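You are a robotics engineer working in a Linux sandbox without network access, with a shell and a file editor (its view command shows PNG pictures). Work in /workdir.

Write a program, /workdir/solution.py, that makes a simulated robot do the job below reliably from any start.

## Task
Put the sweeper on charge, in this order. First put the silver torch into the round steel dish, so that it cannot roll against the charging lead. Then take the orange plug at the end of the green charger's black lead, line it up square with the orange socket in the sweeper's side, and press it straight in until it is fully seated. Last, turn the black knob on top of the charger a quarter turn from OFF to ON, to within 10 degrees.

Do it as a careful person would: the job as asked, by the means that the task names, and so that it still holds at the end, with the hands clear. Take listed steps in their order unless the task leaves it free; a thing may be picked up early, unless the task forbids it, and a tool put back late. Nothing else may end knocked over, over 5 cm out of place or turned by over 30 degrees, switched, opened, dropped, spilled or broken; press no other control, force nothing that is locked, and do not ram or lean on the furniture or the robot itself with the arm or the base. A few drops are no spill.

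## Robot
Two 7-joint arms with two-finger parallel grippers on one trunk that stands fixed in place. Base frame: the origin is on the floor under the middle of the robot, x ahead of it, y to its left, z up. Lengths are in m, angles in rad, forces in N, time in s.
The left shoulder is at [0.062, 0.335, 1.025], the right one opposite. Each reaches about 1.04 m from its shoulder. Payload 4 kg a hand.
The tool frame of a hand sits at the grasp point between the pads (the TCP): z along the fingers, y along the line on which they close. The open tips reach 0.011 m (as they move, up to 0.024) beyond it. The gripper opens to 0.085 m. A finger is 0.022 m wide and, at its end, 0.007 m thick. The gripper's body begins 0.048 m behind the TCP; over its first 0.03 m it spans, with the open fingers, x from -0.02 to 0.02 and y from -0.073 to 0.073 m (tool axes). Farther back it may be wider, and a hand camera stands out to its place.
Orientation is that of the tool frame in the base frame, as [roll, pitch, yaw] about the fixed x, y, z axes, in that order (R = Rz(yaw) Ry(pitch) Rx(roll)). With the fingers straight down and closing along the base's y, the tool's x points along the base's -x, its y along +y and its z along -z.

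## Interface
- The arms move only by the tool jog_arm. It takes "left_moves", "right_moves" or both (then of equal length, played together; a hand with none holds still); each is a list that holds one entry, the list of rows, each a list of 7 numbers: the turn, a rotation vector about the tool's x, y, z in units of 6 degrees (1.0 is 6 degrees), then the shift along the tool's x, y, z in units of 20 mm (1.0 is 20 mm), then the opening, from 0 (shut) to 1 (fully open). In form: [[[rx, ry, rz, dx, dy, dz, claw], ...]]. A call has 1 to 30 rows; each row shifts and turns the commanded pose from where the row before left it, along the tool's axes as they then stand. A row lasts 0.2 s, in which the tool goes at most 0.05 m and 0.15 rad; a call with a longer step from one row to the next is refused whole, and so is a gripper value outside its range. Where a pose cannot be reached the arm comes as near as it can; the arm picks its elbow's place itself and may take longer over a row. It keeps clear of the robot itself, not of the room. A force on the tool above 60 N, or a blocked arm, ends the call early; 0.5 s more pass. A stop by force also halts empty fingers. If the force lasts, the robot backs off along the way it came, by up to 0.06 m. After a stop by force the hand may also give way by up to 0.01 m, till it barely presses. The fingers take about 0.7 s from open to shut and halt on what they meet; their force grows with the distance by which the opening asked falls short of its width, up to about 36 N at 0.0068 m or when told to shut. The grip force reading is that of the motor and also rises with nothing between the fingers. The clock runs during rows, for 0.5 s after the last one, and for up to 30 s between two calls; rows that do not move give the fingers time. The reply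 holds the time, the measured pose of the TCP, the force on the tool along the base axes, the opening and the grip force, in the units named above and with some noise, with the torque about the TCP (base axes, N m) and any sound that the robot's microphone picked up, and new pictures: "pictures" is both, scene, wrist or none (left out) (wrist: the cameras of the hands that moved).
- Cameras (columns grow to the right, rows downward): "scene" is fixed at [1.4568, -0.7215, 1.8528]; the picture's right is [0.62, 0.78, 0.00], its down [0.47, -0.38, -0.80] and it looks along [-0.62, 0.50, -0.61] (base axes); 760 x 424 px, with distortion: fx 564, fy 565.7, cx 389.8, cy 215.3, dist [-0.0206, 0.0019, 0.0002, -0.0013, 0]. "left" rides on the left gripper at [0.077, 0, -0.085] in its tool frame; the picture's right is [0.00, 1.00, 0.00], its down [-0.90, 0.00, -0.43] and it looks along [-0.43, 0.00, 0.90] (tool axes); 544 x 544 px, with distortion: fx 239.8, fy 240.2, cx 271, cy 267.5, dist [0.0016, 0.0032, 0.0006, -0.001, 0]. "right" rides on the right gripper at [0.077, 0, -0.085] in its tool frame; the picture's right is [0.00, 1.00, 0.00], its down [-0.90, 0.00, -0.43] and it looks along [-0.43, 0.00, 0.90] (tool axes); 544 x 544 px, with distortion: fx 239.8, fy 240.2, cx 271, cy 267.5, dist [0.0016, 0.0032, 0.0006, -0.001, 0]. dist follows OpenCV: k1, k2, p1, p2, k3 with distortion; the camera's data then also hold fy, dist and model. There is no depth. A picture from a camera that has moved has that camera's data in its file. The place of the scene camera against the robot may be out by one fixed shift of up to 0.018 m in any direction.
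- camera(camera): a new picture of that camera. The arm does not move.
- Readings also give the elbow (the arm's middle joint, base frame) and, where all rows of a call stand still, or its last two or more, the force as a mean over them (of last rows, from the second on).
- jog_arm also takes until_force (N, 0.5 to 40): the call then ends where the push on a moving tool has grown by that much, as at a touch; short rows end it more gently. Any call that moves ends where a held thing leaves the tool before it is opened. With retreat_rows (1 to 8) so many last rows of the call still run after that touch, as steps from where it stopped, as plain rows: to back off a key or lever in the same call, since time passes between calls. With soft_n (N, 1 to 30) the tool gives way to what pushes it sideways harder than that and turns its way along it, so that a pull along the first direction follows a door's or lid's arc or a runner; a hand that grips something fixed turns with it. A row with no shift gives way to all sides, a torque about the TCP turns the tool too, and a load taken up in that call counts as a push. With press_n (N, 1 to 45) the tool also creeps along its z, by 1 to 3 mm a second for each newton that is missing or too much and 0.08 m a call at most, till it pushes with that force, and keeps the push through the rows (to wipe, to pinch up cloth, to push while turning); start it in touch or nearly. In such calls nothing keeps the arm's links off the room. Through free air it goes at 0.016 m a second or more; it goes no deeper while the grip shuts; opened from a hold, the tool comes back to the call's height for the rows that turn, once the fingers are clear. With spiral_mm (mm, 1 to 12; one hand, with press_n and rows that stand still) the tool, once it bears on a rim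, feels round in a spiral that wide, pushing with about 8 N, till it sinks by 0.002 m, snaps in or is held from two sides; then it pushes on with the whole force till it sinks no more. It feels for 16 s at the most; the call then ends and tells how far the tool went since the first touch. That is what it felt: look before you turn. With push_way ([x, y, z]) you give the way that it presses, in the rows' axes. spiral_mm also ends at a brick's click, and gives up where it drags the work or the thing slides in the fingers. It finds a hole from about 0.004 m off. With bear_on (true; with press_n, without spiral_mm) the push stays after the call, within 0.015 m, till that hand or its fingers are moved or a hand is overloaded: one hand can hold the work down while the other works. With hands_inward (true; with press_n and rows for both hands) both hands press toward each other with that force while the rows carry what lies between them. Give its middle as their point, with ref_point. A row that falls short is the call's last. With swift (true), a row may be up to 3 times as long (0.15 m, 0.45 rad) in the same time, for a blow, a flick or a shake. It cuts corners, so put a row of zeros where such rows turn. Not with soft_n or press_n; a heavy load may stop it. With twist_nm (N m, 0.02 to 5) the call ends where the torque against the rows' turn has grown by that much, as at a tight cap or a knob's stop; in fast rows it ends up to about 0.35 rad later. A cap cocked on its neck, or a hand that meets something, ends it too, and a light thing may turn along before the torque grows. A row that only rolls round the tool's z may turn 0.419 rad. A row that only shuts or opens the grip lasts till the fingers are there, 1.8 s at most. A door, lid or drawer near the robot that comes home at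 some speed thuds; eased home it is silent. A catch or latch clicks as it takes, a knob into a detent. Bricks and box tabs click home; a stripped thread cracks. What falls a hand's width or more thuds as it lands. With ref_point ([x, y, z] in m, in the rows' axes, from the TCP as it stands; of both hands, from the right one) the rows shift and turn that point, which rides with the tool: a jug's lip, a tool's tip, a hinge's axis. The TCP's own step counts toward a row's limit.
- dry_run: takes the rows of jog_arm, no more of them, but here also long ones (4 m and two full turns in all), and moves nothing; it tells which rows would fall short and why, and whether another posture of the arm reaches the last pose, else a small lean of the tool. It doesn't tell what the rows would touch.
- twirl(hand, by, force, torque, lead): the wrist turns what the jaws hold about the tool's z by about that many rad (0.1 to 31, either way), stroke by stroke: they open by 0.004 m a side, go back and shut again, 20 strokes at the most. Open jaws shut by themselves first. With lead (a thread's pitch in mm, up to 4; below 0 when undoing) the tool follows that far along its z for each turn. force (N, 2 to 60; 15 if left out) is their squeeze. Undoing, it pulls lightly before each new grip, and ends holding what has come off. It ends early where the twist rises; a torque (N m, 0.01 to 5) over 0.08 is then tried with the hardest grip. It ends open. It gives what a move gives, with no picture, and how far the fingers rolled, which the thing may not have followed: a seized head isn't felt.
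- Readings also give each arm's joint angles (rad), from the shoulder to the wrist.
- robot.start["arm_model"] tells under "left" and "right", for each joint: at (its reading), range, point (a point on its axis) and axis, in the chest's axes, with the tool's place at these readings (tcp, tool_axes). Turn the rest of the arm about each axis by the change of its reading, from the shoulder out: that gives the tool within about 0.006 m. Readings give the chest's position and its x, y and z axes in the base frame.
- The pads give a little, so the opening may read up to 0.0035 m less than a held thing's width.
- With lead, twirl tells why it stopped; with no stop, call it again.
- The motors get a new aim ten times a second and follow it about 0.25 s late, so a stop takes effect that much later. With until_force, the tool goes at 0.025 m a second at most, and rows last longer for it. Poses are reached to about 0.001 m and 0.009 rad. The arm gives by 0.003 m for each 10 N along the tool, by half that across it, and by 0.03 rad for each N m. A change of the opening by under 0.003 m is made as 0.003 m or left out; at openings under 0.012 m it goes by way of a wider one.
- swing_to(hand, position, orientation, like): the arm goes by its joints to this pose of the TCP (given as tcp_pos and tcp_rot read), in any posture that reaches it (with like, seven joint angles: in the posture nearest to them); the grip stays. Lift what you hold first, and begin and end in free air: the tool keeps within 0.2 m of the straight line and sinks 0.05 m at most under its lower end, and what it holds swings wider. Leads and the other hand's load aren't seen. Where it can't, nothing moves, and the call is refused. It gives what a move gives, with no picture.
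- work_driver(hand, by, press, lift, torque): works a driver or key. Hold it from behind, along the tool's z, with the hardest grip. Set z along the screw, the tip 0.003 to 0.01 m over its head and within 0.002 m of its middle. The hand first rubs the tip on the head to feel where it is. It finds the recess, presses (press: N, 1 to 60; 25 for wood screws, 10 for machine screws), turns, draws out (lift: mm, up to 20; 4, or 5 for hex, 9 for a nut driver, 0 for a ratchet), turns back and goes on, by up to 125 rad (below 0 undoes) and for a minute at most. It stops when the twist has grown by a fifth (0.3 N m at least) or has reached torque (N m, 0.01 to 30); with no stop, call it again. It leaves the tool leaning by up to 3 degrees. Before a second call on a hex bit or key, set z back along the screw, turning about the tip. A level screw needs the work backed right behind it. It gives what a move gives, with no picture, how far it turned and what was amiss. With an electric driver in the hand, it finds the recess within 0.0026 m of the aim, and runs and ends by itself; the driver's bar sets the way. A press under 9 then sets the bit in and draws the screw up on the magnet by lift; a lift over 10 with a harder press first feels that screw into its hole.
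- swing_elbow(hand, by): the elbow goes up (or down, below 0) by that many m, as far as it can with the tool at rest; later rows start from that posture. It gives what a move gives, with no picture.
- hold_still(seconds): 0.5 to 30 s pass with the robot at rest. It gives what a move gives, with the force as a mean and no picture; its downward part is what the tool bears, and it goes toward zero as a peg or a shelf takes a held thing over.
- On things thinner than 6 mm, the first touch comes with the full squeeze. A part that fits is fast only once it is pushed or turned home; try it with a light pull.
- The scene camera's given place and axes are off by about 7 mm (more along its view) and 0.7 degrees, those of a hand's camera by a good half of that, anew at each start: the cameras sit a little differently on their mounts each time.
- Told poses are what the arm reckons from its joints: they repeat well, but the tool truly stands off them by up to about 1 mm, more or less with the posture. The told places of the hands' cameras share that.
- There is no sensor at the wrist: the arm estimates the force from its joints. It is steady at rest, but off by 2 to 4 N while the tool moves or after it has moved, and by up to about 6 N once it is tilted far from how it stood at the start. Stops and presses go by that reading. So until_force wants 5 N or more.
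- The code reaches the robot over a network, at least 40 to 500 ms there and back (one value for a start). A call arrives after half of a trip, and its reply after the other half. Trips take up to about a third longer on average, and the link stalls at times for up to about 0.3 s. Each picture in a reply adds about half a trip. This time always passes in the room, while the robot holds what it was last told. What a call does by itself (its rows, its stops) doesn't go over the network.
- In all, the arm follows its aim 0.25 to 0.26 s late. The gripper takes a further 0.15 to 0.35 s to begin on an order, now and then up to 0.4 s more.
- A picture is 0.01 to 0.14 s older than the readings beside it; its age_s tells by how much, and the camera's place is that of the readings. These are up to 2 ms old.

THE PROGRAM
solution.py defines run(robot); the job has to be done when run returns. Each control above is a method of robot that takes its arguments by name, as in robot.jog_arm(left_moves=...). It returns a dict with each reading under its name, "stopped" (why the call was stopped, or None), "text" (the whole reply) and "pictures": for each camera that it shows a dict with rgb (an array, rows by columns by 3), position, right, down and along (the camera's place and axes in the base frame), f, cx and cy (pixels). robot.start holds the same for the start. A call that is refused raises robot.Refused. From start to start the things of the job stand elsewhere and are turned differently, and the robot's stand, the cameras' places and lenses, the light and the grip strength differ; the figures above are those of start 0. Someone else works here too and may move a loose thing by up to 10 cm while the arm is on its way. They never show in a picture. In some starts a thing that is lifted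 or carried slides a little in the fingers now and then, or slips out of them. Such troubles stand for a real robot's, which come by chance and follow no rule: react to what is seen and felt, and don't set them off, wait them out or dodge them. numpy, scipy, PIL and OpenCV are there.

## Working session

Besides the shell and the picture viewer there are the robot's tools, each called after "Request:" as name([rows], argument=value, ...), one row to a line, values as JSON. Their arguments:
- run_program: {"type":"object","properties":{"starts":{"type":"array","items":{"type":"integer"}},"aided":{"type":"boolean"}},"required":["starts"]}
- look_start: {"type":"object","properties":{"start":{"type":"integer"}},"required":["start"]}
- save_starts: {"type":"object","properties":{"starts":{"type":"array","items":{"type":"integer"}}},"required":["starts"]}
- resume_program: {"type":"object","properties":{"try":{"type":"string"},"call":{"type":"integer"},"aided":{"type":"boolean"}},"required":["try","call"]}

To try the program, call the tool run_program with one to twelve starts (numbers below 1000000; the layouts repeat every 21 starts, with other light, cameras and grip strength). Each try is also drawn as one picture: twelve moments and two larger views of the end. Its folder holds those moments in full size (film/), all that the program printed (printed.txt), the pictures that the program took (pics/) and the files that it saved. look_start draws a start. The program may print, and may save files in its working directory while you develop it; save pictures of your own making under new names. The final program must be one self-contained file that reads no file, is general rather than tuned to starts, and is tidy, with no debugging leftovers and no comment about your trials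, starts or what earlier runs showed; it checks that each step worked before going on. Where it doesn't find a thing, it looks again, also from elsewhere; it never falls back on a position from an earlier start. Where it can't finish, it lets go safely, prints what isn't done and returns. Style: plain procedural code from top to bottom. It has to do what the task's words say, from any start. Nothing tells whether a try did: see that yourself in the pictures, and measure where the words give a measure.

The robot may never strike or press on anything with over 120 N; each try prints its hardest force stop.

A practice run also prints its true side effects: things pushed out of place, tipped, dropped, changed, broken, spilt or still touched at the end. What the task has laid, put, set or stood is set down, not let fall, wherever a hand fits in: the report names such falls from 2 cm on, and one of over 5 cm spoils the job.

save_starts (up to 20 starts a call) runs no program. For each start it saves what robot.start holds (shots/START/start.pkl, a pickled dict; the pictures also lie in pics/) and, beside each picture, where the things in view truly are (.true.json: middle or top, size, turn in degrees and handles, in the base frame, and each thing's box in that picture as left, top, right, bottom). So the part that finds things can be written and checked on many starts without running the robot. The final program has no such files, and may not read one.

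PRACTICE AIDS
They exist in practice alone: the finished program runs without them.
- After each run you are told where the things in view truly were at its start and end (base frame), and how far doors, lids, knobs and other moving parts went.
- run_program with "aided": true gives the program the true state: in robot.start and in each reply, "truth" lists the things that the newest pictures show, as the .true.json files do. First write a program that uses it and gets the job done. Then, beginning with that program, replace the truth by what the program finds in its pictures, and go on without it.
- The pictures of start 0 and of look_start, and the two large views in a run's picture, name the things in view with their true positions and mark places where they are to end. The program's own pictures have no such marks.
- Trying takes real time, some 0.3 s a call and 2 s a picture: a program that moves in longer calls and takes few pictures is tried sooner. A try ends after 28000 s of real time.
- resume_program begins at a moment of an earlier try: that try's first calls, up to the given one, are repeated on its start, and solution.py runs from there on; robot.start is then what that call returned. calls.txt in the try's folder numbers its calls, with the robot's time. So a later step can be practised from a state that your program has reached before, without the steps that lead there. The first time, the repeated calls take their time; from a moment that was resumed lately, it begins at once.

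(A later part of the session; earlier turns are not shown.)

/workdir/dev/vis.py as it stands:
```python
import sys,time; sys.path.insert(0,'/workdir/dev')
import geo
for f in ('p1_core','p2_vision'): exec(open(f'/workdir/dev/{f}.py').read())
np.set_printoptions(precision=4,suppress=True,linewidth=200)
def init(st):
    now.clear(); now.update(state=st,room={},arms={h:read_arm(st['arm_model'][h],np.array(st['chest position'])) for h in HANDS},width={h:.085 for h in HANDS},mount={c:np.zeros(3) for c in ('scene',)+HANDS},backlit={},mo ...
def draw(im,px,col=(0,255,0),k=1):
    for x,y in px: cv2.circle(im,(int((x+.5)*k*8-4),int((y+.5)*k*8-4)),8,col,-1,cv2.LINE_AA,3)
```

```bash
cd /workdir; cat dev/p1_core.py
```

```text
"""Put the sweeper on charge: torch into the dish, plug into the socket, knob to ON."""
import cv2
import numpy as np
from scipy import ndimage
from scipy.spatial.transform import Rotation

HANDS = ("left", "right")
UP = np.array([0.0, 0.0, 1.0])

# Sizes of the things (m). An outline lists (place along the axis, radius).
BENCH_Z = 0.90
CHARGER_TOP_Z = 1.0
KNOB_TOP_Z = 1.0245
DISH_RADIUS, DISH_RIM_Z, DISH_FLOOR_Z = 0.075, 0.942, 0.911
SOCKET_RIM_Z = 0.871
TORCH = np.array([(-0.0835, 0.0135), (-0.06, 0.0145), (0.024, 0.0155), (0.042, 0.022), (0.0835, 0.022)])
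PLUG = np.array([(-0.045, 0.0078), (-0.0249, 0.0181), (0.0166, 0.0181), (0.0171, 0.0176),
                 (0.0172, 0.0142), (0.045, 0.0142)])
SOCKET = np.array([(-0.0314, 0.0211), (-0.0029, 0.0211), (0.0, 0.0184)])
BORE = (-0.0018, 0.0162)
KNOB_FOOT = np.array([(0.0, 0.016), (0.006, 0.016)])
SEAT_DEPTH = 0.025
WRIST_TO_TCP = 0.3095

# Where along its axis the plug is held, and how far the pads reach past that axis (m).
PLUG_SPOT, PLUG_BITE = -0.015, 0.0135

# How far from ON the knob's pointer may be left.
KNOB_SLACK = np.radians(6)

# All that is known during one run: the robot, its last readings and what was found.
now = {}
rng = np.random.default_rng(1)


class Trouble(Exception):
    """A step did not work."""


# ---------------------------------------------------------------- geometry

def unit(v):
    v = np.asarray(v, float)
    return v / np.maximum(np.linalg.norm(v, axis=-1, keepdims=True), 1e-12)


def level(angle):
    """The level direction with this bearing."""
    angle = np.asarray(angle, float)
    return np.stack([np.cos(angle), np.sin(angle), np.zeros_like(angle)], -1)


def bearing(v):
    return np.arctan2(v[..., 1], v[..., 0])


def wrapped(angle):
    return (angle + np.pi) % (2 * np.pi) - np.pi


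def tool_axes(z, x):
    """Rotation matrices with this z and with x as near to the given one as can be."""
    z, x = np.broadcast_arrays(unit(z), np.asarray(x, float))
    x = unit(x - z * np.sum(x * z, -1, keepdims=True))
    return np.stack([x, np.cross(z, x), z], -1)


def turn(vector):
    return Rotation.from_rotvec(vector).as_matrix()


def applied(rots, vectors):
    """Each vector turned by its own rotation matrix."""
    return np.einsum("...ij,...j->...i", rots, vectors)


def turn_between(start, end):
    """The rotation vector, in base axes, that takes one orientation to another."""
    return Rotation.from_matrix(end @ np.swapaxes(start, -1, -2)).as_rotvec()


def combinations(*lists):
    return [g.ravel() for g in np.meshgrid(*lists, indexing="ij")]


# ---------------------------------------------------------------- the arms' kinematics

def read_arm(model, chest):
    axis = unit(model["axis"])
    low, high = np.array(model["range"]).T
    return {"at": np.array(model["at"]), "low": low, "high": high, "axis": axis,
            "skew": np.array([np.cross(np.eye(3), a) for a in axis]),
            "point": np.array(model["point"]) + chest, "tcp": np.array(model["tcp"]) + chest,
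            "tool": tool_axes(model["tool_axes"][2], model["tool_axes"][0])}


def chain(hand, q):
    """Tool place, tool axes, joint places and joint axes for each row of joint angles."""
    arm = now["arms"][hand]
    change = np.atleast_2d(q) - arm["at"]
    rot, shift = np.eye(3)[None], np.zeros((len(change), 3))
    points, axes = np.empty((2, len(change), 7, 3))
    for i, skew in enumerate(arm["skew"]):
        points[:, i] = rot @ arm["point"][i] + shift
        axes[:, i] = rot @ arm["axis"][i]
        angle = change[:, i, None, None]
        rot = rot @ (np.eye(3) + np.sin(angle) * skew + (1 - np.cos(angle)) * (skew @ skew))
        shift = points[:, i] - rot @ arm["point"][i]
    return rot @ arm["tcp"] + shift, rot @ arm["tool"], points, axes


def solve(hand, q, place, rot, rounds):
    """Move the joints by least steps toward the tool poses; also gives the error left."""
    arm = now["arms"][hand]
    for k in range(rounds + 1):
        tcp, tool, points, axes = chain(hand, q)
        error = np.hstack([place - tcp, 0.3 * turn_between(tool, rot)])
        if k == rounds:
            return q, np.linalg.norm(error, axis=1)
        slope = np.concatenate([np.cross(axes, tcp[:, None] - points), 0.3 * axes], 2)
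        square = np.swapaxes(slope, 1, 2) @ slope + 2e-4 * np.eye(6)
        step = (slope @ np.linalg.solve(square, error[..., None]))[..., 0]
        step *= np.minimum(1, 0.35 / (np.abs(step).max(1, keepdims=True) + 1e-9))
        q = np.clip(q + step, arm["low"], arm["high"])


def postures(hand, place, rot, each):
    """Several postures for every tool pose: the angles and the pose that each belongs to."""
    arm = now["arms"][hand]
    which = np.repeat(np.arange(len(place)), each)
    place, rot = place[which], rot[which]
    out = place - WRIST_TO_TCP * rot[:, :, 2] - arm["point"][1]
    facing = bearing(np.cross(arm["axis"][1], UP))
    q = rng.uniform([-0.5, 0.3, -0.7, 1.0, -2.4, -1.2, -2.6], [0.5, 0.9, 0.7, 1.8, 2.4, 1.6, 2.6], (len(which), 7))
    q[:, 0] += wrapped(arm["at"][0] + (bearing(out) - facing) * arm["axis"][0, 2])
    q[::each] = joints(hand)
    q, _ = solve(hand, q, place, rot, 14)
    q[:, 4::2] = np.where(np.abs(q[:, 4::2]) >= arm["high"][4::2], -0.95 * q[:, 4::2], q[:, 4::2])
    q, error = solve(hand, q, place, rot, 14)
    return q[error < 5e-4], which[error < 5e-4]


# ---------------------------------------------------------------- keeping clear

def finger_reach(width):
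    """How far the finger tips stand beyond the TCP."""
    return 0.024 - 0.057 + np.sqrt(0.057 ** 2 - (width / 2 - 0.0065) ** 2)


def hand_balls(width):
    """Balls (x, y, z, radius) in the tool frame that cover the hand, margin included."""
    tip, half = finger_reach(width), width / 2
    balls = [(0, 0, -0.265, 0.058), (0, 0, -0.215, 0.054), (0, 0, -0.165, 0.052), (0, 0, -0.12, 0.047),
             (0, 0, -0.07, 0.027), (0.085, 0, -0.094, 0.033)]
    for side in (-1, 1):
        balls += [(0.06, side * 0.028, -0.148, 0.032), (-0.044, side * 0.008, -0.09, 0.023),
                  (0, side * (0.03 + 0.3 * width), -0.06, 0.024), (0, side * (half + 0.012), tip - 0.05, 0.021)]
        balls += [(x, side * (half + y), tip - z, 0.002)
                  for x in (-0.011, 0.011) for y, z in ((0.007, 0), (0.008, 0.012), (0.009, 0.025))]
    return np.array(balls)


def hand_in_room(place, rot, balls):
    return place[:, None] + balls[:, :3] @ np.swapaxes(rot, 1, 2)


def link_balls(points):
    """Balls along upper arm and forearm: their middles and radii, margin included."""
    upper, fore = np.linspace(0.3, 1, 6)[:, None], np.linspace(0.2, 1, 5)[:, None]
    middles = np.concatenate([points[:, 1, None] * (1 - upper) + points[:, 3, None] * upper,
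                              points[:, 3, None] * (1 - fore) + points[:, 5, None] * fore], 1)
    return middles, np.array([0.06, 0.06, 0.06, 0.06, 0.068, 0.075, 0.066, 0.058, 0.056, 0.058, 0.064])


def block(origin, angle, low, high):
    """An upright box, given by two corners in a frame with this origin and bearing."""
    rot, low, high = turn(UP * angle), np.array(low), np.array(high)
    return "block", np.array([origin[0], origin[1], 0]) + rot @ (low + high) / 2, rot, (high - low) / 2


def rod(start, end, radius):
    return "rod", np.asarray(start, float), np.asarray(end, float), radius


def ring(top, inner, outer):
    """An upright tube with a rounded edge, given by the middle of its top and two radii."""
    return "ring", top - 0.003 * UP, (inner + 0.003, outer - 0.003), 0.003


def distance_to(thing, points):
    kind, middle, other, size = thing
    d = points - middle
    if kind == "block":
        d = np.abs(d @ other) - size
        return np.linalg.norm(np.maximum(d, 0), axis=-1) + np.minimum(d.max(-1), 0)
    if kind == "rod":
        along = other - middle
        share = np.clip(d @ along / (along @ along), 0, 1)
        return np.linalg.norm(d - share[..., None] * along, axis=-1) - size
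    out = np.hypot(d[..., 0], d[..., 1])
    return np.hypot(out - np.clip(out, *other), np.maximum(d[..., 2], 0)) - size


def obstacles(hand, without=(), parked=True):
    """The robot's own parts and all that is known of the room, but for the things named."""
    other = HANDS[hand == "left"]
    tcp, tool, points, _ = (x[0] for x in chain(other, now["home"][other] if parked else joints(other)))
    own = now["arms"][hand]["point"]
    things = [block((0, 0), 0, (-0.12, -0.46, 0.8), (0.18, 0.46, 0.9)), rod((0, 0, 0.9), (0, 0, 1.9), 0.05),
              rod((0, 0, 1.6), (0, 0, 1.9), 0.12), rod(own[0], own[1], 0.05), rod(points[0], points[1], 0.06),
              rod(points[1], points[3], 0.07), rod(points[3], points[5], 0.07),
              rod(points[5], tcp - 0.04 * tool[:, 2], 0.09)]
    for name, parts in now["room"].items():
        if name not in without:
            things += parts
    return things


def gaps(middles, radii, things):
    return np.min([distance_to(thing, middles) for thing in things], 0) - radii


def ease_of_gaps(gap, radii):
    """1 with room to spare, 0 at the margin, below 0 in touch. Finger tips may come close."""
    return np.minimum(gap / np.where(radii > 0.01, 0.025, 0.002), 1).min(-1)


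def ease_of_posture(hand, q, width, things):
    arm = now["arms"][hand]
    tcp, tool, points, _ = chain(hand, q)
    balls = hand_balls(width)
    links, link_radii = link_balls(points)
    radii = np.concatenate([link_radii, balls[:, 3]])
    gap = gaps(np.concatenate([links, hand_in_room(tcp, tool, balls)], 1), radii, things)
    travel_left = np.minimum(q - arm["low"], arm["high"] - q).min(1)
    return np.minimum(ease_of_gaps(gap, radii), (travel_left - 0.04) / 0.25)


def ease_of_pose(hand, place, rot, width, things):
    """A quick rating of tool poses, by the wrist's distance and the hand's room alone."""
    stretch = np.linalg.norm(place - WRIST_TO_TCP * rot[:, :, 2] - now["arms"][hand]["point"][1], axis=1)
    ease = np.minimum(np.minimum((0.729 - stretch) / 0.025, (stretch - 0.26) / 0.04), 1)
    balls, near = hand_balls(width), ease > 0
    if near.any():
        gap = gaps(hand_in_room(place[near], rot[near], balls), balls[:, 3], things)
        ease[near] = np.minimum(ease[near], ease_of_gaps(gap, balls[:, 3]))
    return ease


def rehearse(hand, q, legs, things):
    """Play straight moves (place, rot, width) from each posture; gives their ease and end postures."""
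    q = np.array(q, ndmin=2)
    ease = np.ones(len(q))
    for place, rot, width in legs:
        start, tool, _, _ = chain(hand, q)
        shift, twist = place - start, turn_between(tool, rot)
        steps = int(max(np.linalg.norm(shift, axis=1).max() / 0.02, np.linalg.norm(twist, axis=1).max() / 0.08)) + 1
        for share in np.arange(1, steps + 1) / steps:
            live = ease > -2
            if not live.any():
                return ease, q
            goal = start[live] + share * shift[live], turn(share * twist[live]) @ tool[live]
            after, error = solve(hand, q[live], *goal, 3)
            smooth = (0.45 - np.abs(after - q[live]).max(1)) / 0.2
            ease[live] = np.min([ease[live], ease_of_posture(hand, after, width, things),
                                 smooth, (0.002 - error) / 0.001], 0)
            q[live] = after
    return ease, q


def best_from_here(hand, legs, worth, things):
    """Of several courses, each a row in every leg, the poses of the best that begins in the present posture."""
    ease, _ = rehearse(hand, np.tile(joints(hand), (len(worth), 1)), legs, things)
    best = np.argmax(np.where(ease > -0.2, ease + worth, -np.inf))
    if ease[best] <= -0.2:
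        raise Trouble("the %s arm has no free way from where it stands" % hand)
    return best, [(place[best], rot[best]) for place, rot, _ in legs]


def checked(hand, legs, without):
    """The poses of one course, once it is found free from the present posture."""
    legs = [(place[None], rot[None], width) for place, rot, width in legs]
    return best_from_here(hand, legs, np.zeros(1), obstacles(hand, without))[1]


def best_course(hand, legs, worth, things, each=12):
    """Of several courses, each a row in every leg, choose one and the posture to begin it in."""
    q, which = postures(hand, legs[0][0], legs[0][1], each)
    free = ease_of_posture(hand, q, legs[0][2], things) > 0
    q, which = q[free], which[free]
    if not len(q):
        return None
    ease, _ = rehearse(hand, q, [(place[which], rot[which], width) for place, rot, width in legs], things)
    score = ease + worth[which] - 0.04 * np.abs(q - joints(hand)).max(1) - 0.08 * np.abs(q[:, 2])
    best = np.argmax(np.where(ease > 0, score, -np.inf))
    if ease[best] <= 0:
        return None
    return {"hand": hand, "q": q[best], "index": which[best], "score": score[best]}


def joint_route(hand, goal, things):
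    """Postures that lead to the goal with free straight joint moves between them."""
    arm, start, width = now["arms"][hand], joints(hand), opening(hand)
    least = min(0.3, ease_of_posture(hand, np.array([start, goal]), width, things).min() - 0.05)

    def free(a, b):
        steps = np.linspace(a, b, int(np.abs(b - a).max() / 0.05) + 2)
        return ease_of_posture(hand, steps, width, things).min() >= least

    if free(start, goal):
        return [goal]
    upright = np.array([0, 0.1, 0, 1.1, 0, 1.5, 0])
    for spread in (0.15, 0.35, 0.7, 1.2):
        lifts = rng.uniform(0, 0.9, (150, 1)) * [0, 1, 1, 1, 0, 0.5, 0]
        vias = [end + lifts * (upright - end) + rng.normal(0, spread, (150, 7)) * [1, 0.5, 1, 0.5, 1, 1, 1]
                for end in (start, (start + goal) / 2, goal)]
        vias = np.clip(np.vstack(vias), arm["low"] + 0.15, arm["high"] - 0.15)
        vias = vias[ease_of_posture(hand, vias, width, things) > 0.6]
        vias = vias[np.argsort(np.linalg.norm(vias - start, axis=1) + np.linalg.norm(vias - goal, axis=1))][:70]
        outward, inward = [], []
        for via in vias:
            from_start, to_goal = free(start, via), free(via, goal)
            if from_start and to_goal:
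                return [via, goal]
            outward += [via] * int(from_start)
            inward += [via] * int(to_goal)
        for first in outward[:10]:
            for second in inward[:10]:
                if free(first, second):
                    return [first, second, goal]
    raise Trouble("no free way for the %s arm" % hand)


# ---------------------------------------------------------------- moving

def joints(hand):
    return np.array(now["state"][hand + "_joint angles"])


def opening(hand):
    return float(np.clip(now["state"][hand + "_width"], 0, 0.085))


def pose(hand):
    state = now["state"]
    return np.array(state[hand + "_tcp_pos"]), Rotation.from_euler("xyz", state[hand + "_tcp_rot"]).as_matrix()


def jog(hand, rows, **options):
    """Send rows of (turn, shift) in tool axes with the opening last asked; tells why it stopped."""
    claw = now["width"][hand] / 0.085
    rows = [[*map(float, twist / np.radians(6)), *map(float, shift / 0.02), float(claw)] for twist, shift in rows]
    for first in range(0, len(rows), 30):
        try:
            now["state"] = now["robot"].jog_arm(**{hand + "_moves": [rows[first:first + 30]]}, **options)
        except now["robot"].Refused as refusal:
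            raise Trouble("a move was refused: %s" % refusal)
        if now["state"]["stopped"]:
            return now["state"]["stopped"]
    return None


def rest(hand, count, **options):
    return jog(hand, [(np.zeros(3), np.zeros(3))] * count, **options)


def set_fingers(hand, width):
    now["width"][hand] = min(width, 0.085)
    rest(hand, 3)


def glide(hand, poses, step=0.025, **options):
    """Take the tool along straight lines through the poses; tells why it stopped early."""
    here, tool = pose(hand)
    rows = []
    for place, rot in poses:
        twist = tool.T @ turn_between(tool, rot)
        count = int(max(np.linalg.norm(place - here) / step, np.linalg.norm(twist) / min(0.1, 5 * step))) + 1
        rows += [(twist / count, (tool @ turn(twist * k / count)).T @ (place - here) / count) for k in range(count)]
        here, tool = place, rot
    return jog(hand, rows, **options)


def go(hand, poses, step=0.025):
    """Glide through free air and check that the tool arrived."""
    stopped = glide(hand, poses, step)
    if stopped or np.linalg.norm(pose(hand)[0] - poses[-1][0]) > 0.006:
        raise Trouble("the %s hand fell short (%s)" % (hand, stopped))


def nudge(hand, shift, step, **options):
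    """Shift the tool in a straight line, in base axes; tells why it stopped early."""
    place, rot = pose(hand)
    return glide(hand, [(place + shift, rot)], step, **options)


def heard(*sounds):
    noises = " ".join(line for line in now["state"]["text"].splitlines() if line.startswith("heard"))
    return any(sound in noises for sound in sounds)


def stands_in(hand, q):
    """Whether the arm is in this posture. Turns that cancel each other in the shoulder don't count."""
    tcp, _, points, _ = chain(hand, np.array([joints(hand), q]))
    apart = np.linalg.norm(np.vstack([tcp[0] - tcp[1], points[0] - points[1]]), axis=1).max()
    return apart < 0.06 and np.abs(joints(hand) - q)[3:].max() < 0.3


def swing_to(hand, q):
    place, rot, _, _ = chain(hand, q)
    now["state"] = now["robot"].swing_to(hand=hand, position=place[0].tolist(), like=q.tolist(),
                                         orientation=Rotation.from_matrix(rot[0]).as_euler("xyz").tolist())
    return now["state"]["stopped"]


def swing(hand, start, goal):
    """Swing straight by the joints, in parts so short that the tool hardly sags; tells whether the arm kept to them."""
    heights = chain(hand, np.linspace(start, goal, 9))[0][:, 2]
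    if np.abs(goal - start)[:6].max() < 1.1 and heights.min() > heights[[0, -1]].min() - 0.03:
        try:
            if swing_to(hand, goal):
                swing_to(hand, start)
                raise Trouble("the %s arm met something on its way" % hand)
            return stands_in(hand, goal)
        except now["robot"].Refused as refusal:
            if np.abs(goal - start).max() < 0.3:
                raise Trouble("a swing was refused: %s" % refusal)
    return swing(hand, start, (start + goal) / 2) and swing(hand, (start + goal) / 2, goal)


def travel(hand, goal):
    """Bring the arm into a posture, round all that is known."""
    for _ in range(3):
        route = [joints(hand)] + joint_route(hand, goal, obstacles(hand, parked=False))
        if all(swing(hand, start, end) for start, end in zip(route, route[1:])):
            return
    if np.linalg.norm(pose(hand)[0] - chain(hand, goal)[0][0]) > 0.015:
        raise Trouble("the %s arm did not get where it was sent" % hand)


def park(hand):
    if not stands_in(hand, now["home"][hand]):
        travel(hand, now["home"][hand])


def begin(plan):
    """Bring the plan's hand, open, to its first pose, and the other one out of its way."""
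    hand = plan["hand"]
    park(HANDS[hand == "left"])
    if opening(hand) < 0.084:
        set_fingers(hand, 0.085)
    travel(hand, plan["q"])
    return hand


# ---------------------------------------------------------------- the room

def note_charger(knob, angle):
    """The charger is screwed to a corner of the bench; tall things stand at that end."""
    now["knob"], now["angle"] = knob, angle
    now["room"]["bench"] = [block(knob, angle, (-0.15, -0.09, 0.6), (0.65, 1.15, BENCH_Z)),
                            block(knob, angle, (0.13, -0.09, BENCH_Z), (0.29, 0.14, 1.05)),
                            block(knob, angle, (-0.15, 0.85, BENCH_Z), (0.65, 1.15, 1.2))]
    now["room"]["charger"] = [block(knob, angle, (-0.14, -0.11, BENCH_Z), (0.05, 0.11, CHARGER_TOP_Z))]
    now["room"]["knob"] = [rod((*knob[:2], CHARGER_TOP_Z), (*knob[:2], 1.005), 0.02)]


def note_socket(rim):
    """The socket stands off the sweeper's side, under the cab's door and its handle."""
    now["socket"], angle = rim, now["angle"]
    now["room"]["sweeper"] = [block(rim, angle, (-1.2, 0.047, 0), (0.18, 1.0, 1.2)),
                              block(rim, angle, (-1.2, 0.005, 1.13), (0.375, 1.0, 2.1)),
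                              block(rim, angle, (-1.2, 0.005, 1.0), (-0.07, 1.0, 1.13)),
                              block(rim, angle, (-1.2, -0.07, 0), (-0.33, 1.0, 1.1)),
                              block(rim, angle, (0.32, -0.04, 1.24), (0.375, 0.01, 1.5))]
    now["room"]["socket"] = [block(rim, angle, (-0.026, -0.026, rim[2] - 0.04), (0.026, 0.05, rim[2]))]


def note_dish(middle):
    """The dish's hollow is noted too: a finger in it would pinch the wall against a torch that lies outside."""
    now["dish"] = np.array([middle[0], middle[1], DISH_RIM_Z])
    now["room"]["dish"] = [ring(now["dish"], DISH_RADIUS - 0.0065, DISH_RADIUS - 0.0005)]
    now["room"]["hollow"] = [ring(now["dish"], -0.003, DISH_RADIUS - 0.0005)]


def note_lying(name, middle, axis, outline):
    now[name] = middle, axis
    radius = outline[:, 1].max()
    now["room"][name] = [rod(middle + (outline[0, 0] + radius / 2) * axis,
                             middle + (outline[-1, 0] - radius / 2) * axis, radius)]


def note_plugged_in():
    """The lead arches out of the plug and hangs over to the bench."""
    rim = now["socket"]
    now["room"]["plug"] = [block(rim, now["angle"], (-0.04, -0.3, rim[2] - 0.1), (0.25, 0.04, rim[2] + 0.115))]
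```

```bash
cd /workdir; cat dev/p4_plan.py; cat dev/p5_main.py
```

```text
# ---------------------------------------------------------------- planning for the plug and the knob

def plug_in_tool(lean):
    """Where the plug's middle and axis lie in the tool frame when it is held with this lean."""
    place, rot = grip_pose(np.zeros(3), level(0.0), PLUG_SPOT, lean, PLUG_BITE, 1, 0)
    return applied(np.swapaxes(rot, -1, -2), -place), rot[..., 0, :]


def over_socket(held, heading, gap):
    """The tool's pose that holds the plug nose down, `gap` over the socket, the fingers along `heading`."""
    middle, axis = held
    rot = tool_axes(-UP, level(heading)) @ np.swapaxes(tool_axes(axis, UP), -1, -2)
    return now["socket"] + (gap + PLUG[-1, 0]) * UP - applied(rot, middle), rot


def plug_legs(hand, lean, heading, skew):
    """Down to the plug, then up, round and over the socket.

    The hand has to turn over. The plug's tail passes on the bench's side, or the lead would wind round the wrist.
    """
    place, rot = grip_pose(*squared(*now["plug"], PLUG_SPOT, skew), PLUG_SPOT, lean, PLUG_BITE, 1, 0 * lean)
    held = plug_in_tool(lean)
    hover, goal = over_socket(held, heading, 0.04)
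    short = turn_between(rot, goal)
    long = short - 2 * np.pi * unit(short)
    tail_short, tail_long = (-applied(turn(way / 2) @ rot, held[1]) @ level(now["angle"]) for way in (short, long))
    twist = np.where((tail_long - tail_short > np.pi - np.linalg.norm(short, axis=-1))[..., None], long, short)
    lifted = place + 0.05 * UP
    edge = lifted + 0.45 * (hover - lifted) * [1, 1, 0] - 0.03 * level(now["angle"] + np.pi / 2) + 0.01 * UP
    carrying = [(lifted, rot), ((lifted + edge) / 2, turn(twist / 2) @ rot), (edge, goal), (hover, goal)]
    return pick_legs(hand, place, rot, 0.06) + [(*leg, 0.036) for leg in carrying]


def over_lead(heading):
    """The shift that lifts the empty hand from beside the socket so high that no swing can catch the lead."""
    return 0.11 * UP - 0.05 * level(heading)


def plan_plug():
    """Take the plug with the hand leaning toward its nose, so that it can stay clear of the sweeper's side."""
    lean, off_square = combinations(np.radians([36, 42, 48]), np.radians([-30, -15, 0, 15, 30, 45, 50, 55]))
    heading = now["angle"] + np.pi / 2 + off_square
    seat, goal = over_socket(plug_in_tool(lean), heading, -SEAT_DEPTH)
    back = seat - 0.09 * goal[:, :, 2]
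    seating = [(spot, goal, 0.052) for spot in (seat, back, back + over_lead(heading))]
    worth = -0.5 * np.abs(off_square) - 0.5 * np.abs(lean - np.radians(42))
    for skew in (0, 0.25, -0.25, 0.45, -0.45):
        plan = best_of(best_course(hand, plug_legs(hand, lean, heading, skew) + seating, worth,
                                   obstacles(hand, without=("plug", "socket")), 32) for hand in HANDS)
        if plan:
            return dict(plan, lean=lean[plan["index"]], heading=heading[plan["index"]], skew=skew)
    raise Trouble("no hand can take the plug")


def knob_pose(pointer, height):
    """Fingers down across the knob's ridge, their tips at this height over the charger's top."""
    rot = tool_axes(-UP, level(pointer))
    place = now["knob"] * [1, 1, 0] + (CHARGER_TOP_Z + height + finger_reach(0.009)) * UP
    return np.broadcast_to(place, rot.shape[:-1]), rot


def knob_legs(pointer, goal, flip):
    return [(*knob_pose(pointer + flip, 0.06), 0.085), (*knob_pose(pointer + flip, 0.009), 0.03),
            (*knob_pose(goal + flip, 0.009), 0.03), (*knob_pose(goal + flip, 0.06), 0.085)]


def plan_knob(pointer, goal):
    """Turn the knob's pointer from one bearing to another, with the hand either way round."""
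    flip = np.array([0, np.pi])
    legs = knob_legs(pointer, goal, flip)
    plan = best_of(best_course(hand, legs, np.zeros(2), obstacles(hand, without=("knob",)), 30) for hand in HANDS)
    if not plan:
        raise Trouble("no hand can reach the knob")
    return dict(plan, flip=flip[plan["index"]])
# ---------------------------------------------------------------- looking round

def look_at(target, distance, side=None):
    """Take a hand's camera to a place over the target, if wished toward one side of it, and look."""
    heading, tilt, spin, low = combinations(np.radians(np.arange(0, 360, 30)), np.radians([5, 20, 35, 50]),
                                            np.radians(np.arange(0, 360, 45)), [0.15, 0.35])
    rot = tool_axes(-np.sin(tilt)[:, None] * level(heading) - np.cos(tilt)[:, None] * UP, level(spin))
    sight = unit(rot[:, :, 2] - low[:, None] * rot[:, :, 0])
    place = target - distance * sight - rot @ [0.077, 0, -0.085]
    worth = -2 * (1 + sight[:, 2]) ** 0.5 - low if side is None else -sight @ level(side) - 2 * (1 + sight[:, 2]) - low
    plans = []
    for hand in HANDS:
        things = obstacles(hand)
        ease = ease_of_pose(hand, place, rot, 0.085, things)
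        some = np.argsort(-(ease + worth + rng.uniform(0, 0.1, len(ease))))[:30]
        plans.append(best_course(hand, [(place[some], rot[some], 0.085)], worth[some], things, 8))
    if not best_of(plans):
        raise Trouble("no hand can look there")
    return snap(begin(best_of(plans)))


def other_views(centre):
    """New pictures of a place, one after another, from more and more sides."""
    yield snap("scene")
    if "bench" in now["room"]:
        for side in (None, 0, 2.1, -2.1):
            try:
                yield look_at(centre, 0.32, side)
            except Trouble as trouble:
                print("Looking round: %s." % trouble)
        for hand in HANDS:
            park(hand)
    else:
        for hand in HANDS:
            for spin in (1.5, 3.0, 4.5):
                travel(hand, now["home"][hand] - np.sign(now["home"][hand][6]) * spin * np.eye(7)[6])
                yield snap(hand)
            park(hand)
    yield snap("scene")


def spotted(name, views, centre, reach, slack=0.0):
    """Look for a thing in these pictures and note where it is; tells whether it was there."""
    see, least = {"charger": (see_charger, 0.66), "socket": (see_socket, 0.6), "dish": (see_dish, 0.6),
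                  "torch": (see_torch, 0.66), "plug": (see_plug, 0.6)}[name]
    sightings = []
    for view in views:
        score, place, axis = see(view, centre, reach)
        if score > least - slack:
            sightings.append((score + 0.15 * (view["camera"] in HANDS), place, axis))
    if not sightings:
        return False
    _, place, axis = max(sightings, key=lambda sighting: sighting[0])
    if name == "charger":
        note_charger(place, bearing(axis))
    elif name == "socket":
        note_socket(place)
    elif name == "dish":
        note_dish(place)
    else:
        note_lying(name, place, axis, TORCH if name == "torch" else PLUG)
    return True


def locate(name, views, centre, reach):
    """Find a thing in the pictures at hand, or else in new ones."""
    if not spotted(name, views, centre, reach):
        if not any(spotted(name, [view], centre, reach + 0.1) for view in other_views(centre)):
            raise Trouble("the %s was not found" % name)


def survey():
    views = [as_view(camera, picture) for camera, picture in now["state"]["pictures"].items()]
    locate("charger", views, np.array([0.6, 0, BENCH_Z]), 0.6)
    corner, rot = now["knob"] * [1, 1, 0] + BENCH_Z * UP, turn(UP * now["angle"])
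    locate("socket", views, corner + rot @ [-0.35, 0.5, 0], 0.22)
    for name in ("dish", "torch", "plug"):
        locate(name, views, corner + rot @ [0.15, 0.42, 0], 0.4)


# ---------------------------------------------------------------- taking and letting go

def has_stayed(name, view):
    """Look at a lying thing from close by, where the hand may hide part of it."""
    middle, axis = now[name]
    if spotted(name, [view], middle, 0.05, slack=0.15):
        if np.linalg.norm(now[name][0] - middle) < 0.015 and now[name][1] @ axis > np.cos(0.12):
            return True
    now[name] = middle, axis
    return False


def holding(hand, name):
    low, high = {"torch": (0.022, 0.036), "plug": (0.02, 0.041)}.get(name, (0, 0))
    return now["width"][hand] == 0 and low < opening(hand) < high


def take(name, hand, legs_now, width, without):
    """Come down on a lying thing, looking anew on the way, and grip it. Gives the poses to go on with."""
    for _ in range(4):
        if not spotted(name, [snap(hand)], now[name][0], 0.13):
            raise Trouble("the %s is not where it was" % name)
        poses = checked(hand, legs_now(), without)
        set_fingers(hand, width)
        go(hand, poses[:2])
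        if has_stayed(name, snap(hand)):
            near, grip, *onward = checked(hand, legs_now()[1:], without)
            go(hand, [near])
            if not glide(hand, [grip], 0.004, until_force=9):
                set_fingers(hand, 0)
                rest(hand, 3)
                if holding(hand, name):
                    now["trail"] = [pose(hand)]
                    return onward
                set_fingers(hand, width)
            go(hand, [near], 0.01)
        go(hand, poses[:1])
        set_fingers(hand, 0.085)
    raise Trouble("the %s could not be taken" % name)


def carry(hand, name, goal, step=0.015):
    stopped = glide(hand, [goal], step)
    if not holding(hand, name):
        raise Trouble("the %s slipped out of the fingers" % name)
    if stopped:
        raise Trouble("the hand was stopped with the %s (%s)" % (name, stopped))
    now["trail"].append(goal)


def back_off(hand):
    """Open the fingers and draw the hand back out of whatever it is near."""
    set_fingers(hand, max(0.05, opening(hand)))
    place, rot = pose(hand)
    ways = unit(np.array([-rot[:, 2] + 0.3 * UP, -rot[:, 2], -rot[:, 2] + UP, UP]))
    legs = [(*drawn_in(hand, place + 0.08 * ways, np.tile(rot, (4, 1, 1))), 0.05)]
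    things = obstacles(hand, without=("torch", "hollow", "plug", "knob"))
    ease, _ = rehearse(hand, np.tile(joints(hand), (4, 1)), legs, things)
    glide(hand, [(legs[0][0][np.argmax(ease - 0.2 * np.arange(4))], rot)], 0.015, until_force=15)


def recover(hand, name, trouble):
    """After a mishap: set a thing that is still held down where it was taken, and get clear."""
    print("Trying again, since %s." % trouble)
    if holding(hand, name):
        glide(hand, now["trail"][:0:-1], 0.015)
        glide(hand, now["trail"][:1], 0.003, until_force=6)
    back_off(hand)


# ---------------------------------------------------------------- the torch

def bare_bench(views, torch):
    """A test that tells for places whether the pictures show free bench all round them."""
    around = np.vstack([np.zeros(3), 0.02 * level(np.arange(6) * np.pi / 3), 0.04 * level(np.arange(10) * np.pi / 5)])

    def is_bare(places):
        points = places[..., None, :] * [1, 1, 0] + around + BENCH_Z * UP
        wood = np.max([values_at(view["wood"], project(view, points)) for view in views], 0)
        own = distance_to(rod(torch[0] - 0.085 * torch[1], torch[0] + 0.085 * torch[1], 0), points) < 0.05
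        return np.all(((wood > 0.3) | own) & on_bench(points), -1)

    return is_bare


def torch_is_stowed():
    """Its head has to be inside the rim, and its middle well so."""
    middle, axis = now["torch"]
    head, middle = (np.linalg.norm((spot - now["dish"])[:2]) for spot in (middle + TORCH[-1, 0] * axis, middle))
    return head < DISH_RADIUS - 0.002 and middle < 0.6 * DISH_RADIUS


def dish_has_stayed(view):
    """Look for the dish's rim under the held torch, and note where it is now."""
    before = now["dish"]
    middle, share = see_rim(view, before)
    if share > 0.27:
        note_dish(middle)
    elif not spotted("dish", [view], before, 0.13):
        if values_at(view["clear"], project(view, before + circle(DISH_RADIUS))).mean() > 0.25:
            raise Trouble("the dish is not where it was")
    return np.linalg.norm(now["dish"] - before) < 0.005


def lay_torch(hand, plan):
    """Bring the torch over its goal, lower it till it bears, and let go."""
    for _ in range(3):
        goals = dish_goals() if plan["into_dish"] else tuple(x[None] for x in plan["goal"])
        things = obstacles(hand, without=("torch", "hollow"))
        rating, roll = (x[:, 0] for x in rate_laying(hand, goals, plan["grip"][None], things, plan["into_dish"]))
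        worth = 0.3 * rating - 0.5 * np.abs(roll) - 0.3 * np.abs(wrapped(bearing(goals[1]) - bearing(plan["goal"][1])))
        legs = lay_legs(hand, np.tile(plan["grip"], (len(roll), 1)).T, goals, roll, plan["into_dish"])
        best, (over, near, down, away) = best_from_here(hand, legs, worth, things)
        carry(hand, "torch", over)
        if not plan["into_dish"] or dish_has_stayed(snap(hand)):
            break
    if not glide(hand, [near], 0.004, until_force=7):
        glide(hand, [(down[0] - 0.006 * UP, down[1])], 0.0015, until_force=5)
    set_fingers(hand, 0.044)
    note_lying("torch", goals[0][best], goals[1][best], TORCH)
    go(hand, [away], 0.015)


def move_torch(hand, plan):
    """Take the torch and lay it where the plan has it."""
    def legs_now():
        return take_legs(hand, now["torch"], plan["grip"], plan["skew"], plan["roll"], plan["into_dish"])

    without = ("torch",) if lies_on_bench(now["torch"]) else ("torch", "hollow")
    lifted, = take("torch", hand, legs_now, 0.046 if abs(plan["roll"]) > 0.1 else 0.056, without)
    carry(hand, "torch", lifted, 0.01)
    lay_torch(hand, plan)


def shove_torch(hand, plan):
    """Ease the torch away from the dish's wall, so that a finger fits in between."""
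    if not spotted("torch", [snap(hand)], now["torch"][0], 0.13):
        raise Trouble("the torch is not where it was")
    over, near, down, shoved, risen = checked(hand, shove_legs(hand, *plan["shove"]), ("torch",))
    go(hand, [over, near])
    if glide(hand, [down], 0.004, until_force=7):
        raise Trouble("a finger met something beside the torch")
    glide(hand, [shoved], 0.003, until_force=9)
    go(hand, [risen], 0.015)


def stow_torch():
    """Lay the torch in the dish. Where no hand can do that in one go, first turn or shift it on the bench."""
    turned = False
    for variety in (0, 0, 0, 0, 0.2, 0.3, 0.4, 0.5, 0.6, 0.7, 0.8, 0.8):
        view = look_at((now["torch"][0] + now["dish"]) / 2, 0.32)
        locate("dish", [view], now["dish"], 0.13)
        locate("torch", [view], now["torch"][0], 0.2)
        if torch_is_stowed():
            return
        plan = plan_into_dish(now["torch"], variety)
        if not plan or (plan["score"] < -0.6 and not turned):
            is_bare = bare_bench([view, snap("scene")], now["torch"])
            plan = plan_turn_on_bench(now["torch"], is_bare, variety) or plan or plan_shove()
        try:
            if "shove" in plan:
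                shove_torch(begin(plan), plan)
            else:
                move_torch(begin(plan), plan)
                turned = not plan["into_dish"]
        except Trouble as trouble:
            recover(plan["hand"], "torch", trouble)
    raise Trouble("the torch does not lie in the dish")


# ---------------------------------------------------------------- the plug

def nose_offset(hand, held):
    """Where the tip of the plug's nose is, counted from the middle of the socket's rim."""
    place, rot = pose(hand)
    return place + rot @ (held[0] + PLUG[-1, 0] * held[1]) - now["socket"]


def line_up(hand, held, heading, heights):
    """Come down over the socket in steps, measuring plug and socket in the same pictures."""
    views = []
    for height in heights:
        goal, = checked(hand, [(*over_socket(held, heading, height), 0.036)], ("plug", "socket"))
        carry(hand, "plug", goal, 0.01)
        views.append(snap(hand))
        held = see_held_plug(views[-1], held)
        rim, share = measure_socket(views)
        if share < 0.5:
            raise Trouble("the socket was not seen under the plug")
        note_socket(rim)
    return held


def enter_socket(hand, held, heading, aim):
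    """Set the nose just over a place beside the socket's middle and lower it gently; tells whether it went in."""
    place, rot = over_socket(held, heading, 0.003)
    carry(hand, "plug", (place + aim, rot), 0.004)
    for _ in range(3):
        miss = (nose_offset(hand, held) - aim) * [1, 1, 0]
        if np.linalg.norm(miss) > 0.0005:
            nudge(hand, -miss, 0.002)
    nudge(hand, -0.013 * UP, 0.001, until_force=5)
    return nose_offset(hand, held)[2] < -0.005


def find_bore(hand, held, heading):
    """Bring the nose into the socket. Where it meets the rim, lift it, look again and try a little to one side."""
    held = line_up(hand, held, heading, (0.04, 0.025, 0.01))
    ahead, aside = level(heading), level(heading + np.pi / 2)
    for far, side in (0, 0), (0, 0), (-2, 0), (2, 0), (1, 1.5), (-1, -1.5), (1, -1.5), (-1, 1.5), (4, 0), (-4, 0):
        if enter_socket(hand, held, heading, 0.001 * (far * ahead + side * aside)):
            return held
        nudge(hand, 0.006 * UP, 0.003)
        held = line_up(hand, held, heading, (0.012,))
    raise Trouble("the plug did not go into the socket")


def press_home(hand, held):
    """Press the plug straight down till it snaps in. Without that sound, try it with a light pull."""
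    for push in (20, 32):
        nudge(hand, -(SEAT_DEPTH + nose_offset(hand, held)[2] + 0.0008 * push) * UP, 0.0015, until_force=push)
        if heard("snap", "click"):
            return
    if not nudge(hand, 0.008 * UP, 0.001, until_force=7):
        raise Trouble("the plug did not latch")
    nudge(hand, -0.012 * UP, 0.001, until_force=20)


def plug_depth(hand):
    """Let go of the plug and see from a step back how deep it stands in the socket."""
    set_fingers(hand, 0.052)
    place, rot = pose(hand)
    for rise in (0, 0.02, 0.04):
        glide(hand, [(place - 0.09 * rot[:, 2] + rise * UP, rot)], 0.015)
        depth = see_plug_in_socket(snap(hand))
        if depth:
            break
    return depth


def seat_plug(hand, held, heading):
    """Press the plug home, and again where it does not show the full depth; then rise clear of its lead."""
    press_home(hand, held)
    depth = plug_depth(hand)
    for _ in range(2):
        if 0.008 < depth < SEAT_DEPTH - 0.0015:
            glide(hand, [over_socket(held, heading, -depth)], 0.005, until_force=9)
            set_fingers(hand, 0)
            rest(hand, 3)
            press_home(hand, held)
            depth = plug_depth(hand)
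    nudge(hand, over_lead(heading), 0.02, until_force=15)
    note_plugged_in()
    if depth < SEAT_DEPTH - 0.003:
        raise Trouble("the plug did not stay in the socket")


def plug_in():
    for _ in range(6):
        plan = plan_plug()
        hand, heading, held = plan["hand"], plan["heading"], plug_in_tool(plan["lean"])

        def legs_now():
            return plug_legs(hand, plan["lean"], heading, plan["skew"])

        try:
            begin(plan)
            for goal in take("plug", hand, legs_now, 0.06, ("plug", "socket"))[:3]:
                carry(hand, "plug", goal)
                held = see_held_plug(snap(hand), held)
            seat_plug(hand, find_bore(hand, held, heading), heading)
            return
        except Trouble as trouble:
            recover(hand, "plug", trouble)
        locate("plug", [look_at(now["plug"][0], 0.32)], now["plug"][0], 0.25)
    raise Trouble("the plug is not in the socket")


# ---------------------------------------------------------------- the knob

def twist_knob(hand, pointer, goal, flip):
    """Pinch the knob's ridge, turn it from one bearing to the other, and rise again."""
    over, grip, _, _ = checked(hand, knob_legs(pointer, goal, flip), ("knob",))
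    set_fingers(hand, 0.03)
    go(hand, [over])
    if glide(hand, [grip], 0.004, until_force=9):
        raise Trouble("the fingers met the knob")
    set_fingers(hand, 0)
    rest(hand, 3)
    if not 0.006 < opening(hand) < 0.014:
        raise Trouble("the fingers missed the knob's ridge")
    jog(hand, [(UP * wrapped(pointer - goal) / 24, np.zeros(3))] * 24, twist_nm=1.0)
    set_fingers(hand, 0.03)
    nudge(hand, 0.05 * UP, 0.015)
    set_fingers(hand, 0.085)


def switch_on():
    """ON lies a quarter turn clockwise from OFF, where the pointer faces the label. Tells whether the lamp lit."""
    def on():
        return now["angle"] + np.pi / 2

    pointer = on() + np.pi / 2
    for _ in range(5):
        plan = plan_knob(pointer, on())
        hand = plan["hand"]
        try:
            view = snap(begin(plan))
            pointer = see_pointer(view)
            if abs(wrapped(pointer - on())) > KNOB_SLACK:
                twist_knob(hand, pointer, on(), plan["flip"])
                view = snap(hand)
                pointer = see_pointer(view)
            if abs(wrapped(pointer - on())) <= KNOB_SLACK:
                return lamp_is_lit(view)
        except Trouble as trouble:
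            recover(hand, "knob", trouble)
    raise Trouble("the knob does not point to ON")


# ---------------------------------------------------------------- the job

def run(robot):
    start = robot.start
    now.clear()
    now.update(robot=robot, state=start, room={}, width=dict.fromkeys(HANDS, 0.085), backlit={}, mount_share={},
               mount=dict.fromkeys(("scene", *HANDS), np.zeros(3)),
               arms={hand: read_arm(start["arm_model"][hand], np.array(start["chest position"])) for hand in HANDS})
    now["home"] = {hand: joints(hand) for hand in HANDS}
    left_to_do = ["torch into the dish", "plug into the socket", "knob to ON"]
    try:
        survey()
        stow_torch()
        left_to_do.pop(0)
        plug_in()
        left_to_do.pop(0)
        if switch_on():
            print("The sweeper is on charge.")
        else:
            print("Not done: the knob is at ON, but the charger's lamp stays dark.")
    except Trouble as trouble:
        print("Not done: %s, since %s." % ("; ".join(left_to_do), trouble))
    for hand in HANDS:
        try:
            park(hand)
        except Trouble as trouble:
            print("The %s arm stays where it is, since %s." % (hand, trouble))
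```

```bash
cd /workdir; cat /tmp/t24.py; cat dev/log.py; cat dev/drop.py; cat dev/rp.py; cat dev/sum.sh; ls runs | tail -30
```

```text
exec(open('/workdir/dev/rp.py').read())
import sys,re,time
r=np.random.default_rng(7)
for run in sys.argv[1:]:
    v=load(run,1); note_dish(now['dish']); t0=time.time(); res=[]
    for h in HANDS: now['state'][h+'_joint angles']=now['home'][h]
    m0=now['torch'][0]; b0=bearing(m0-now['dish'])
    for k in range(14):
        b=b0+r.uniform(-1.2,1.2); t=r.uniform(-0.06,0.06); gap=r.choice([0,0,0.005,0.015]); yaw=b+r.choice([-1,1])*np.pi/2
        sp=np.linspace(-.083,.083,40); rad=np.interp(sp,*TORCH.T)
        for dist in np.arange(0.07,0.13,0.001):
            m=now['dish']+dist*level(b)-t*level(yaw)
            if (np.linalg.norm((m+sp[:,None]*level(yaw)-now['dish'])[:,:2],axis=1)-rad).min()>0.067+gap: break
        note_lying('torch',*torch_on_bench(m[0],m[1],yaw),TORCH)
        p=plan_into_dish(now['torch'],0); k='D'
        if not p or p['score']<-.6:
            q=plan_turn_on_bench(now['torch'],lambda pl:on_bench(pl),0)
            if q: p,k=q,'T'
        if not p:
            try: p,k=plan_shove(),'S'
            except Trouble: k='-'
        res.append(k)
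        if k=='-': print('  none: side %.0f t %.3f gap %.3f yaw %.0f'%(np.degrees(wrapped(b-b0)),t,gap,np.degrees(wrapped(yaw))),np.round(m[:2],2))
    print(run,''.join(res),'%.1f s each'%((time.time()-t0)/14),flush=True)


import pickle, functools, traceback
np.set_printoptions(precision=4, suppress=True, linewidth=200)
TR = {}; CNT = [0]
import builtins, sys
def print(*a, **k):
    with open('log.txt', 'a') as f: builtins.print(*a, file=f)
    if a and isinstance(a[0], str) and a[0][:1].isupper() and not a[0].startswith('TROUBLE'): builtins.print(*a)
NAMES = {'torch': 'torch', 'dish': 'steel parts dish', 'plug': 'orange charge plug', 'socket': 'orange charge socket', 'charger': 'charger switch'}
def force(hand): return np.array(now["state"][hand + "_wrist_force"])
def _t(): return '%6.1f' % now['state']['time']
def _tr(n):
    t = TR.get(NAMES[n])
    return t and {k: t[k] for k in ('centre', 'yaw', 'tilt', 'foot_top_z', 'now', '_n') if k in t}
def snap(camera):
    r = now['robot'].camera(camera=camera); CNT[0] += 1
    for t in r.get('truth') or []: TR[t['name']] = dict(t, _n=CNT[0])
    import sys
    tag = sys._getframe(1).f_code.co_name
    keep = {k: v for k, v in now.items() if k not in ('robot', 'backlit')}
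    keep['state'] = {k: v for k, v in now['state'].items() if k != 'pictures'}
    p = dict(r['pictures'][camera]); cv2.imwrite('s%02d.png' % CNT[0], np.asarray(p.pop('rgb'))[:, :, ::-1])
    pickle.dump(dict(now=keep, camera=camera, picture=p, truth=r.get('truth'), tag=tag), open('s%02d.pkl' % CNT[0], 'wb'))
    v = as_view(camera, r['pictures'][camera])
    print(_t(), 'snap', CNT[0], camera, tag, *([('mount', now['mount'][camera], round(float(now['mount_share'].get(camera, 0)), 2))] if tag in ('look_at',) else []))
    if tag in ('lay_torch',): print('      TRUE torch', _tr('torch'), 'tcp', pose(camera)[0])
    return v
def _wrap(name, show):
    f = globals()[name]
    @functools.wraps(f)
    def g(*a, **k):
        try: r = f(*a, **k)
        except Trouble as e: print(_t(), name, 'TROUBLE', e); raise
        try: show(r, *a, **k)
        except Exception: traceback.print_exc()
        return r
    globals()[name] = g
def _see(n):
    def show(r, view, *a):
        t = _tr(n); e = ''
        if t:
            c = np.array(t['centre'])
            if n == 'socket': c = c - 0.013 * level(np.radians(t['yaw'] + 90)); c[2] = 0.871
            e = 'err %s' % np.round((r[1] - c) * 1000, 1)
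            if n in ('torch', 'plug'): e += ' yaw %.1f tilt %s' % (np.degrees(wrapped(bearing(r[2]) - np.radians(t['yaw'] + 90 * (n == 'plug')))), t['tilt'])
            if t.get('_n', 0) != CNT[0]: e += ' (old)'
        print('       see', n, view['camera'], '%.2f' % r[0], r[1], '%.0f' % np.degrees(bearing(r[2])), e)
    _wrap('see_' + n, show)
for n in NAMES: _see(n)
def _plan(r, *a):
    print(_t(), 'plan', r and {k: (np.round(v, 2).tolist() if isinstance(v, (float, np.ndarray)) else v) for k, v in r.items() if k not in ('poses', 'index', 'goal')})
for n in ('plan_into_dish', 'plan_turn_on_bench', 'plan_plug', 'plan_knob', 'plan_shove'): _wrap(n, _plan)
def _true_nose():
    t = _tr('plug'); k = _tr('socket')
    if not t or not k: return None
    y, a = np.radians(t['yaw']), np.radians(t['tilt'])
    return np.array(t['centre']), t['tilt'], t['yaw']
def _held(r, view, held):
    p, R = pose(view['camera']); t = _tr('plug')
    print('       held', r[0], 'lean %.1f' % np.degrees(np.arcsin(r[1][2])), 'y %.3f' % r[1][1], 'tilt %.1f' % np.degrees(np.arccos(-(R @ r[1])[2])), t and ('true tilt', t['tilt'], 'err', np.round(1000 * (p + R @ r[0] - t['centre']), 1)))
_wrap('see_held_plug', _held)
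def _sock(r, views):
    t = _tr('socket'); e = ''
    if t:
        c = np.array(t['centre']) - 0.013 * level(np.radians(t['yaw'] + 90)); c[2] = 0.871; e = np.round(1000 * (r[0] - c), 1)
    print('       socket', r[0], '%.2f' % r[1], 'err', e)
_wrap('measure_socket', _sock)
_wrap('see_plug_in_socket', lambda r, v: print('       seated %.4f' % r, _tr('plug')))
_wrap('see_pointer', lambda r, *a: print('       pointer %.1f' % np.degrees(wrapped(now['angle'] + np.pi - r)), now['knob'], np.degrees(now['angle']), _tr('charger')))
def _jog(r, hand, rows, **o):
    st = now['state']; snd = [l for l in st['text'].split('\n') if l.startswith('heard')]
    if r or snd or o: print(_t(), '  jog', hand, len(rows), o, pose(hand)[0], 'F', force(hand), 'w', st[hand + '_width'], str(r)[:110], snd)
_wrap('jog', _jog)
_wrap('see_rim', lambda r, v, g: print('       rim', r, 'clear %.2f' % values_at(v['clear'], project(v, g + circle(DISH_RADIUS))).mean()) if opening(v['camera'] if v['camera'] in HANDS else 'left') < 0.05 else 0)
_wrap('take', lambda r, name, hand, *a: print(_t(), 'took', name, opening(hand), pose(hand)[0]))
for n in ('enter_socket', 'press_home'): _wrap(n, lambda r, hand, held, *a, n=n: print(_t(), n, r, 'nose', np.round(1000 * nose_offset(hand, held), 1), force(hand)))
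for n in ('stow_torch', 'plug_in', 'switch_on'): _wrap(n, lambda r, n=n: print(_t(), 'DONE', n, _tr('torch') if n == 'stow_torch' else ''))
def _sw(r, hand, start, goal):
    if np.abs(joints(hand) - goal).max() > 0.1: print(_t(), '  swing', r, hand, np.round(joints(hand), 2), np.round(goal, 2))
_wrap('swing', _sw)
_run = run
def run(robot):
    TR.clear(); CNT[0] = 0
    for t in robot.start.get('truth') or []: TR[t['name']] = dict(t, _n=0)
    _run(robot)

_carry0 = carry
DROP = {'n': 0}
def carry(hand, name, goal, step=0.015):
    if name == 'torch' and len(now['trail']) == 2 and goal[0][2] > 0.972 and np.linalg.norm((goal[0] - now['dish'])[:2]) < 0.11 and DROP['n'] < 1:
        DROP['n'] += 1
        r = np.random.default_rng(int(abs(now['state']['time']) * 1000) % 100000 + SEED)
        p, R = pose(hand); d = np.linalg.norm(goal[0] - p); s = max(0.1, 1 - r.uniform(0.03, 0.11) / d)
        glide(hand, [(p + s * (goal[0] - p), turn(s * turn_between(R, goal[1])) @ R)], step)
        set_fingers(hand, 0.045); rest(hand, 4)
        print(_t(), 'DROPPED at share %.2f' % s)
        raise Trouble('the torch slipped out of the fingers')
    return _carry0(hand, name, goal, step)
def plug_in(): raise Trouble('END')
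SEED = 0
_run2 = run
def run(robot):
    DROP['n'] = 0
    _run2(robot)
import sys,pickle; sys.path.insert(0,'/workdir/dev')
exec(open('/workdir/dev/vis.py').read())
for f in ('p3_torchplan','p4_plan','p5_main'): exec(open(f'/workdir/dev/{f}.py').read())
def load(run,n):
    d=pickle.load(open(f'/workdir/runs/{run}/s{n:02d}.pkl','rb'))
    now.clear(); now.update(d['now']); now['backlit']={}
    p=dict(d['picture']); p['rgb']=cv2.imread(f'/workdir/runs/{run}/s{n:02d}.png')[:,:,::-1].copy()
    ms=dict(now['mount_share']); now['mount_share']={h:2 for h in HANDS}
    v=as_view(d['camera'],p); v['rgb']=p['rgb']; now['mount_share']=ms
    v['truth']={t['name']:t for t in d['truth'] or []}; v['tag']=d['tag']
    return v
def crop(v,c,half,k,gain=1.0):
    x0,y0=int(c[0])-half,int(c[1])-half
    M=np.array([[k,0,-k*x0+(k-1)/2],[0,k,-k*y0+(k-1)/2]],float)
    im=cv2.warpAffine(v['rgb'][:,:,::-1],M,(2*half*k,2*half*k),flags=cv2.INTER_CUBIC)
    im=np.clip(im.astype(float)*gain,0,255).astype(np.uint8)
    return im,lambda px:(np.atleast_2d(px)@M[:,:2].T+M[:,2])
def dots(im,px,col=(0,255,0)):
    for x,y in px: cv2.circle(im,(int(x*8),int(y*8)),7,col,-1,cv2.LINE_AA,3)
#!/bin/bash
for d in /workdir/runs/$1_*; do echo "== $d"; grep -E "enter_socket|plan|TROUBLE|Trying|Not done|Looking|stays|Traceback|Error|left the tool|rim |DONE stow|seated|swing" $d/log.txt | sed -E "s/'q': \[[^]]*\], //; s/stopped in row/row/" | cut -c1-190; done
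018_start8
019_start1
019_start15
019_start17
019_start20
019_start4
019_start9
020_start1
020_start15
020_start17
020_start20
020_start9
021_start15
021_start17
021_start9
022_start15
022_start17
022_start9
023_start42
023_start43
023_start44
023_start45
023_start46
023_start47
023_start48
023_start49
023_start50
023_start51
023_start52
024_start43
```

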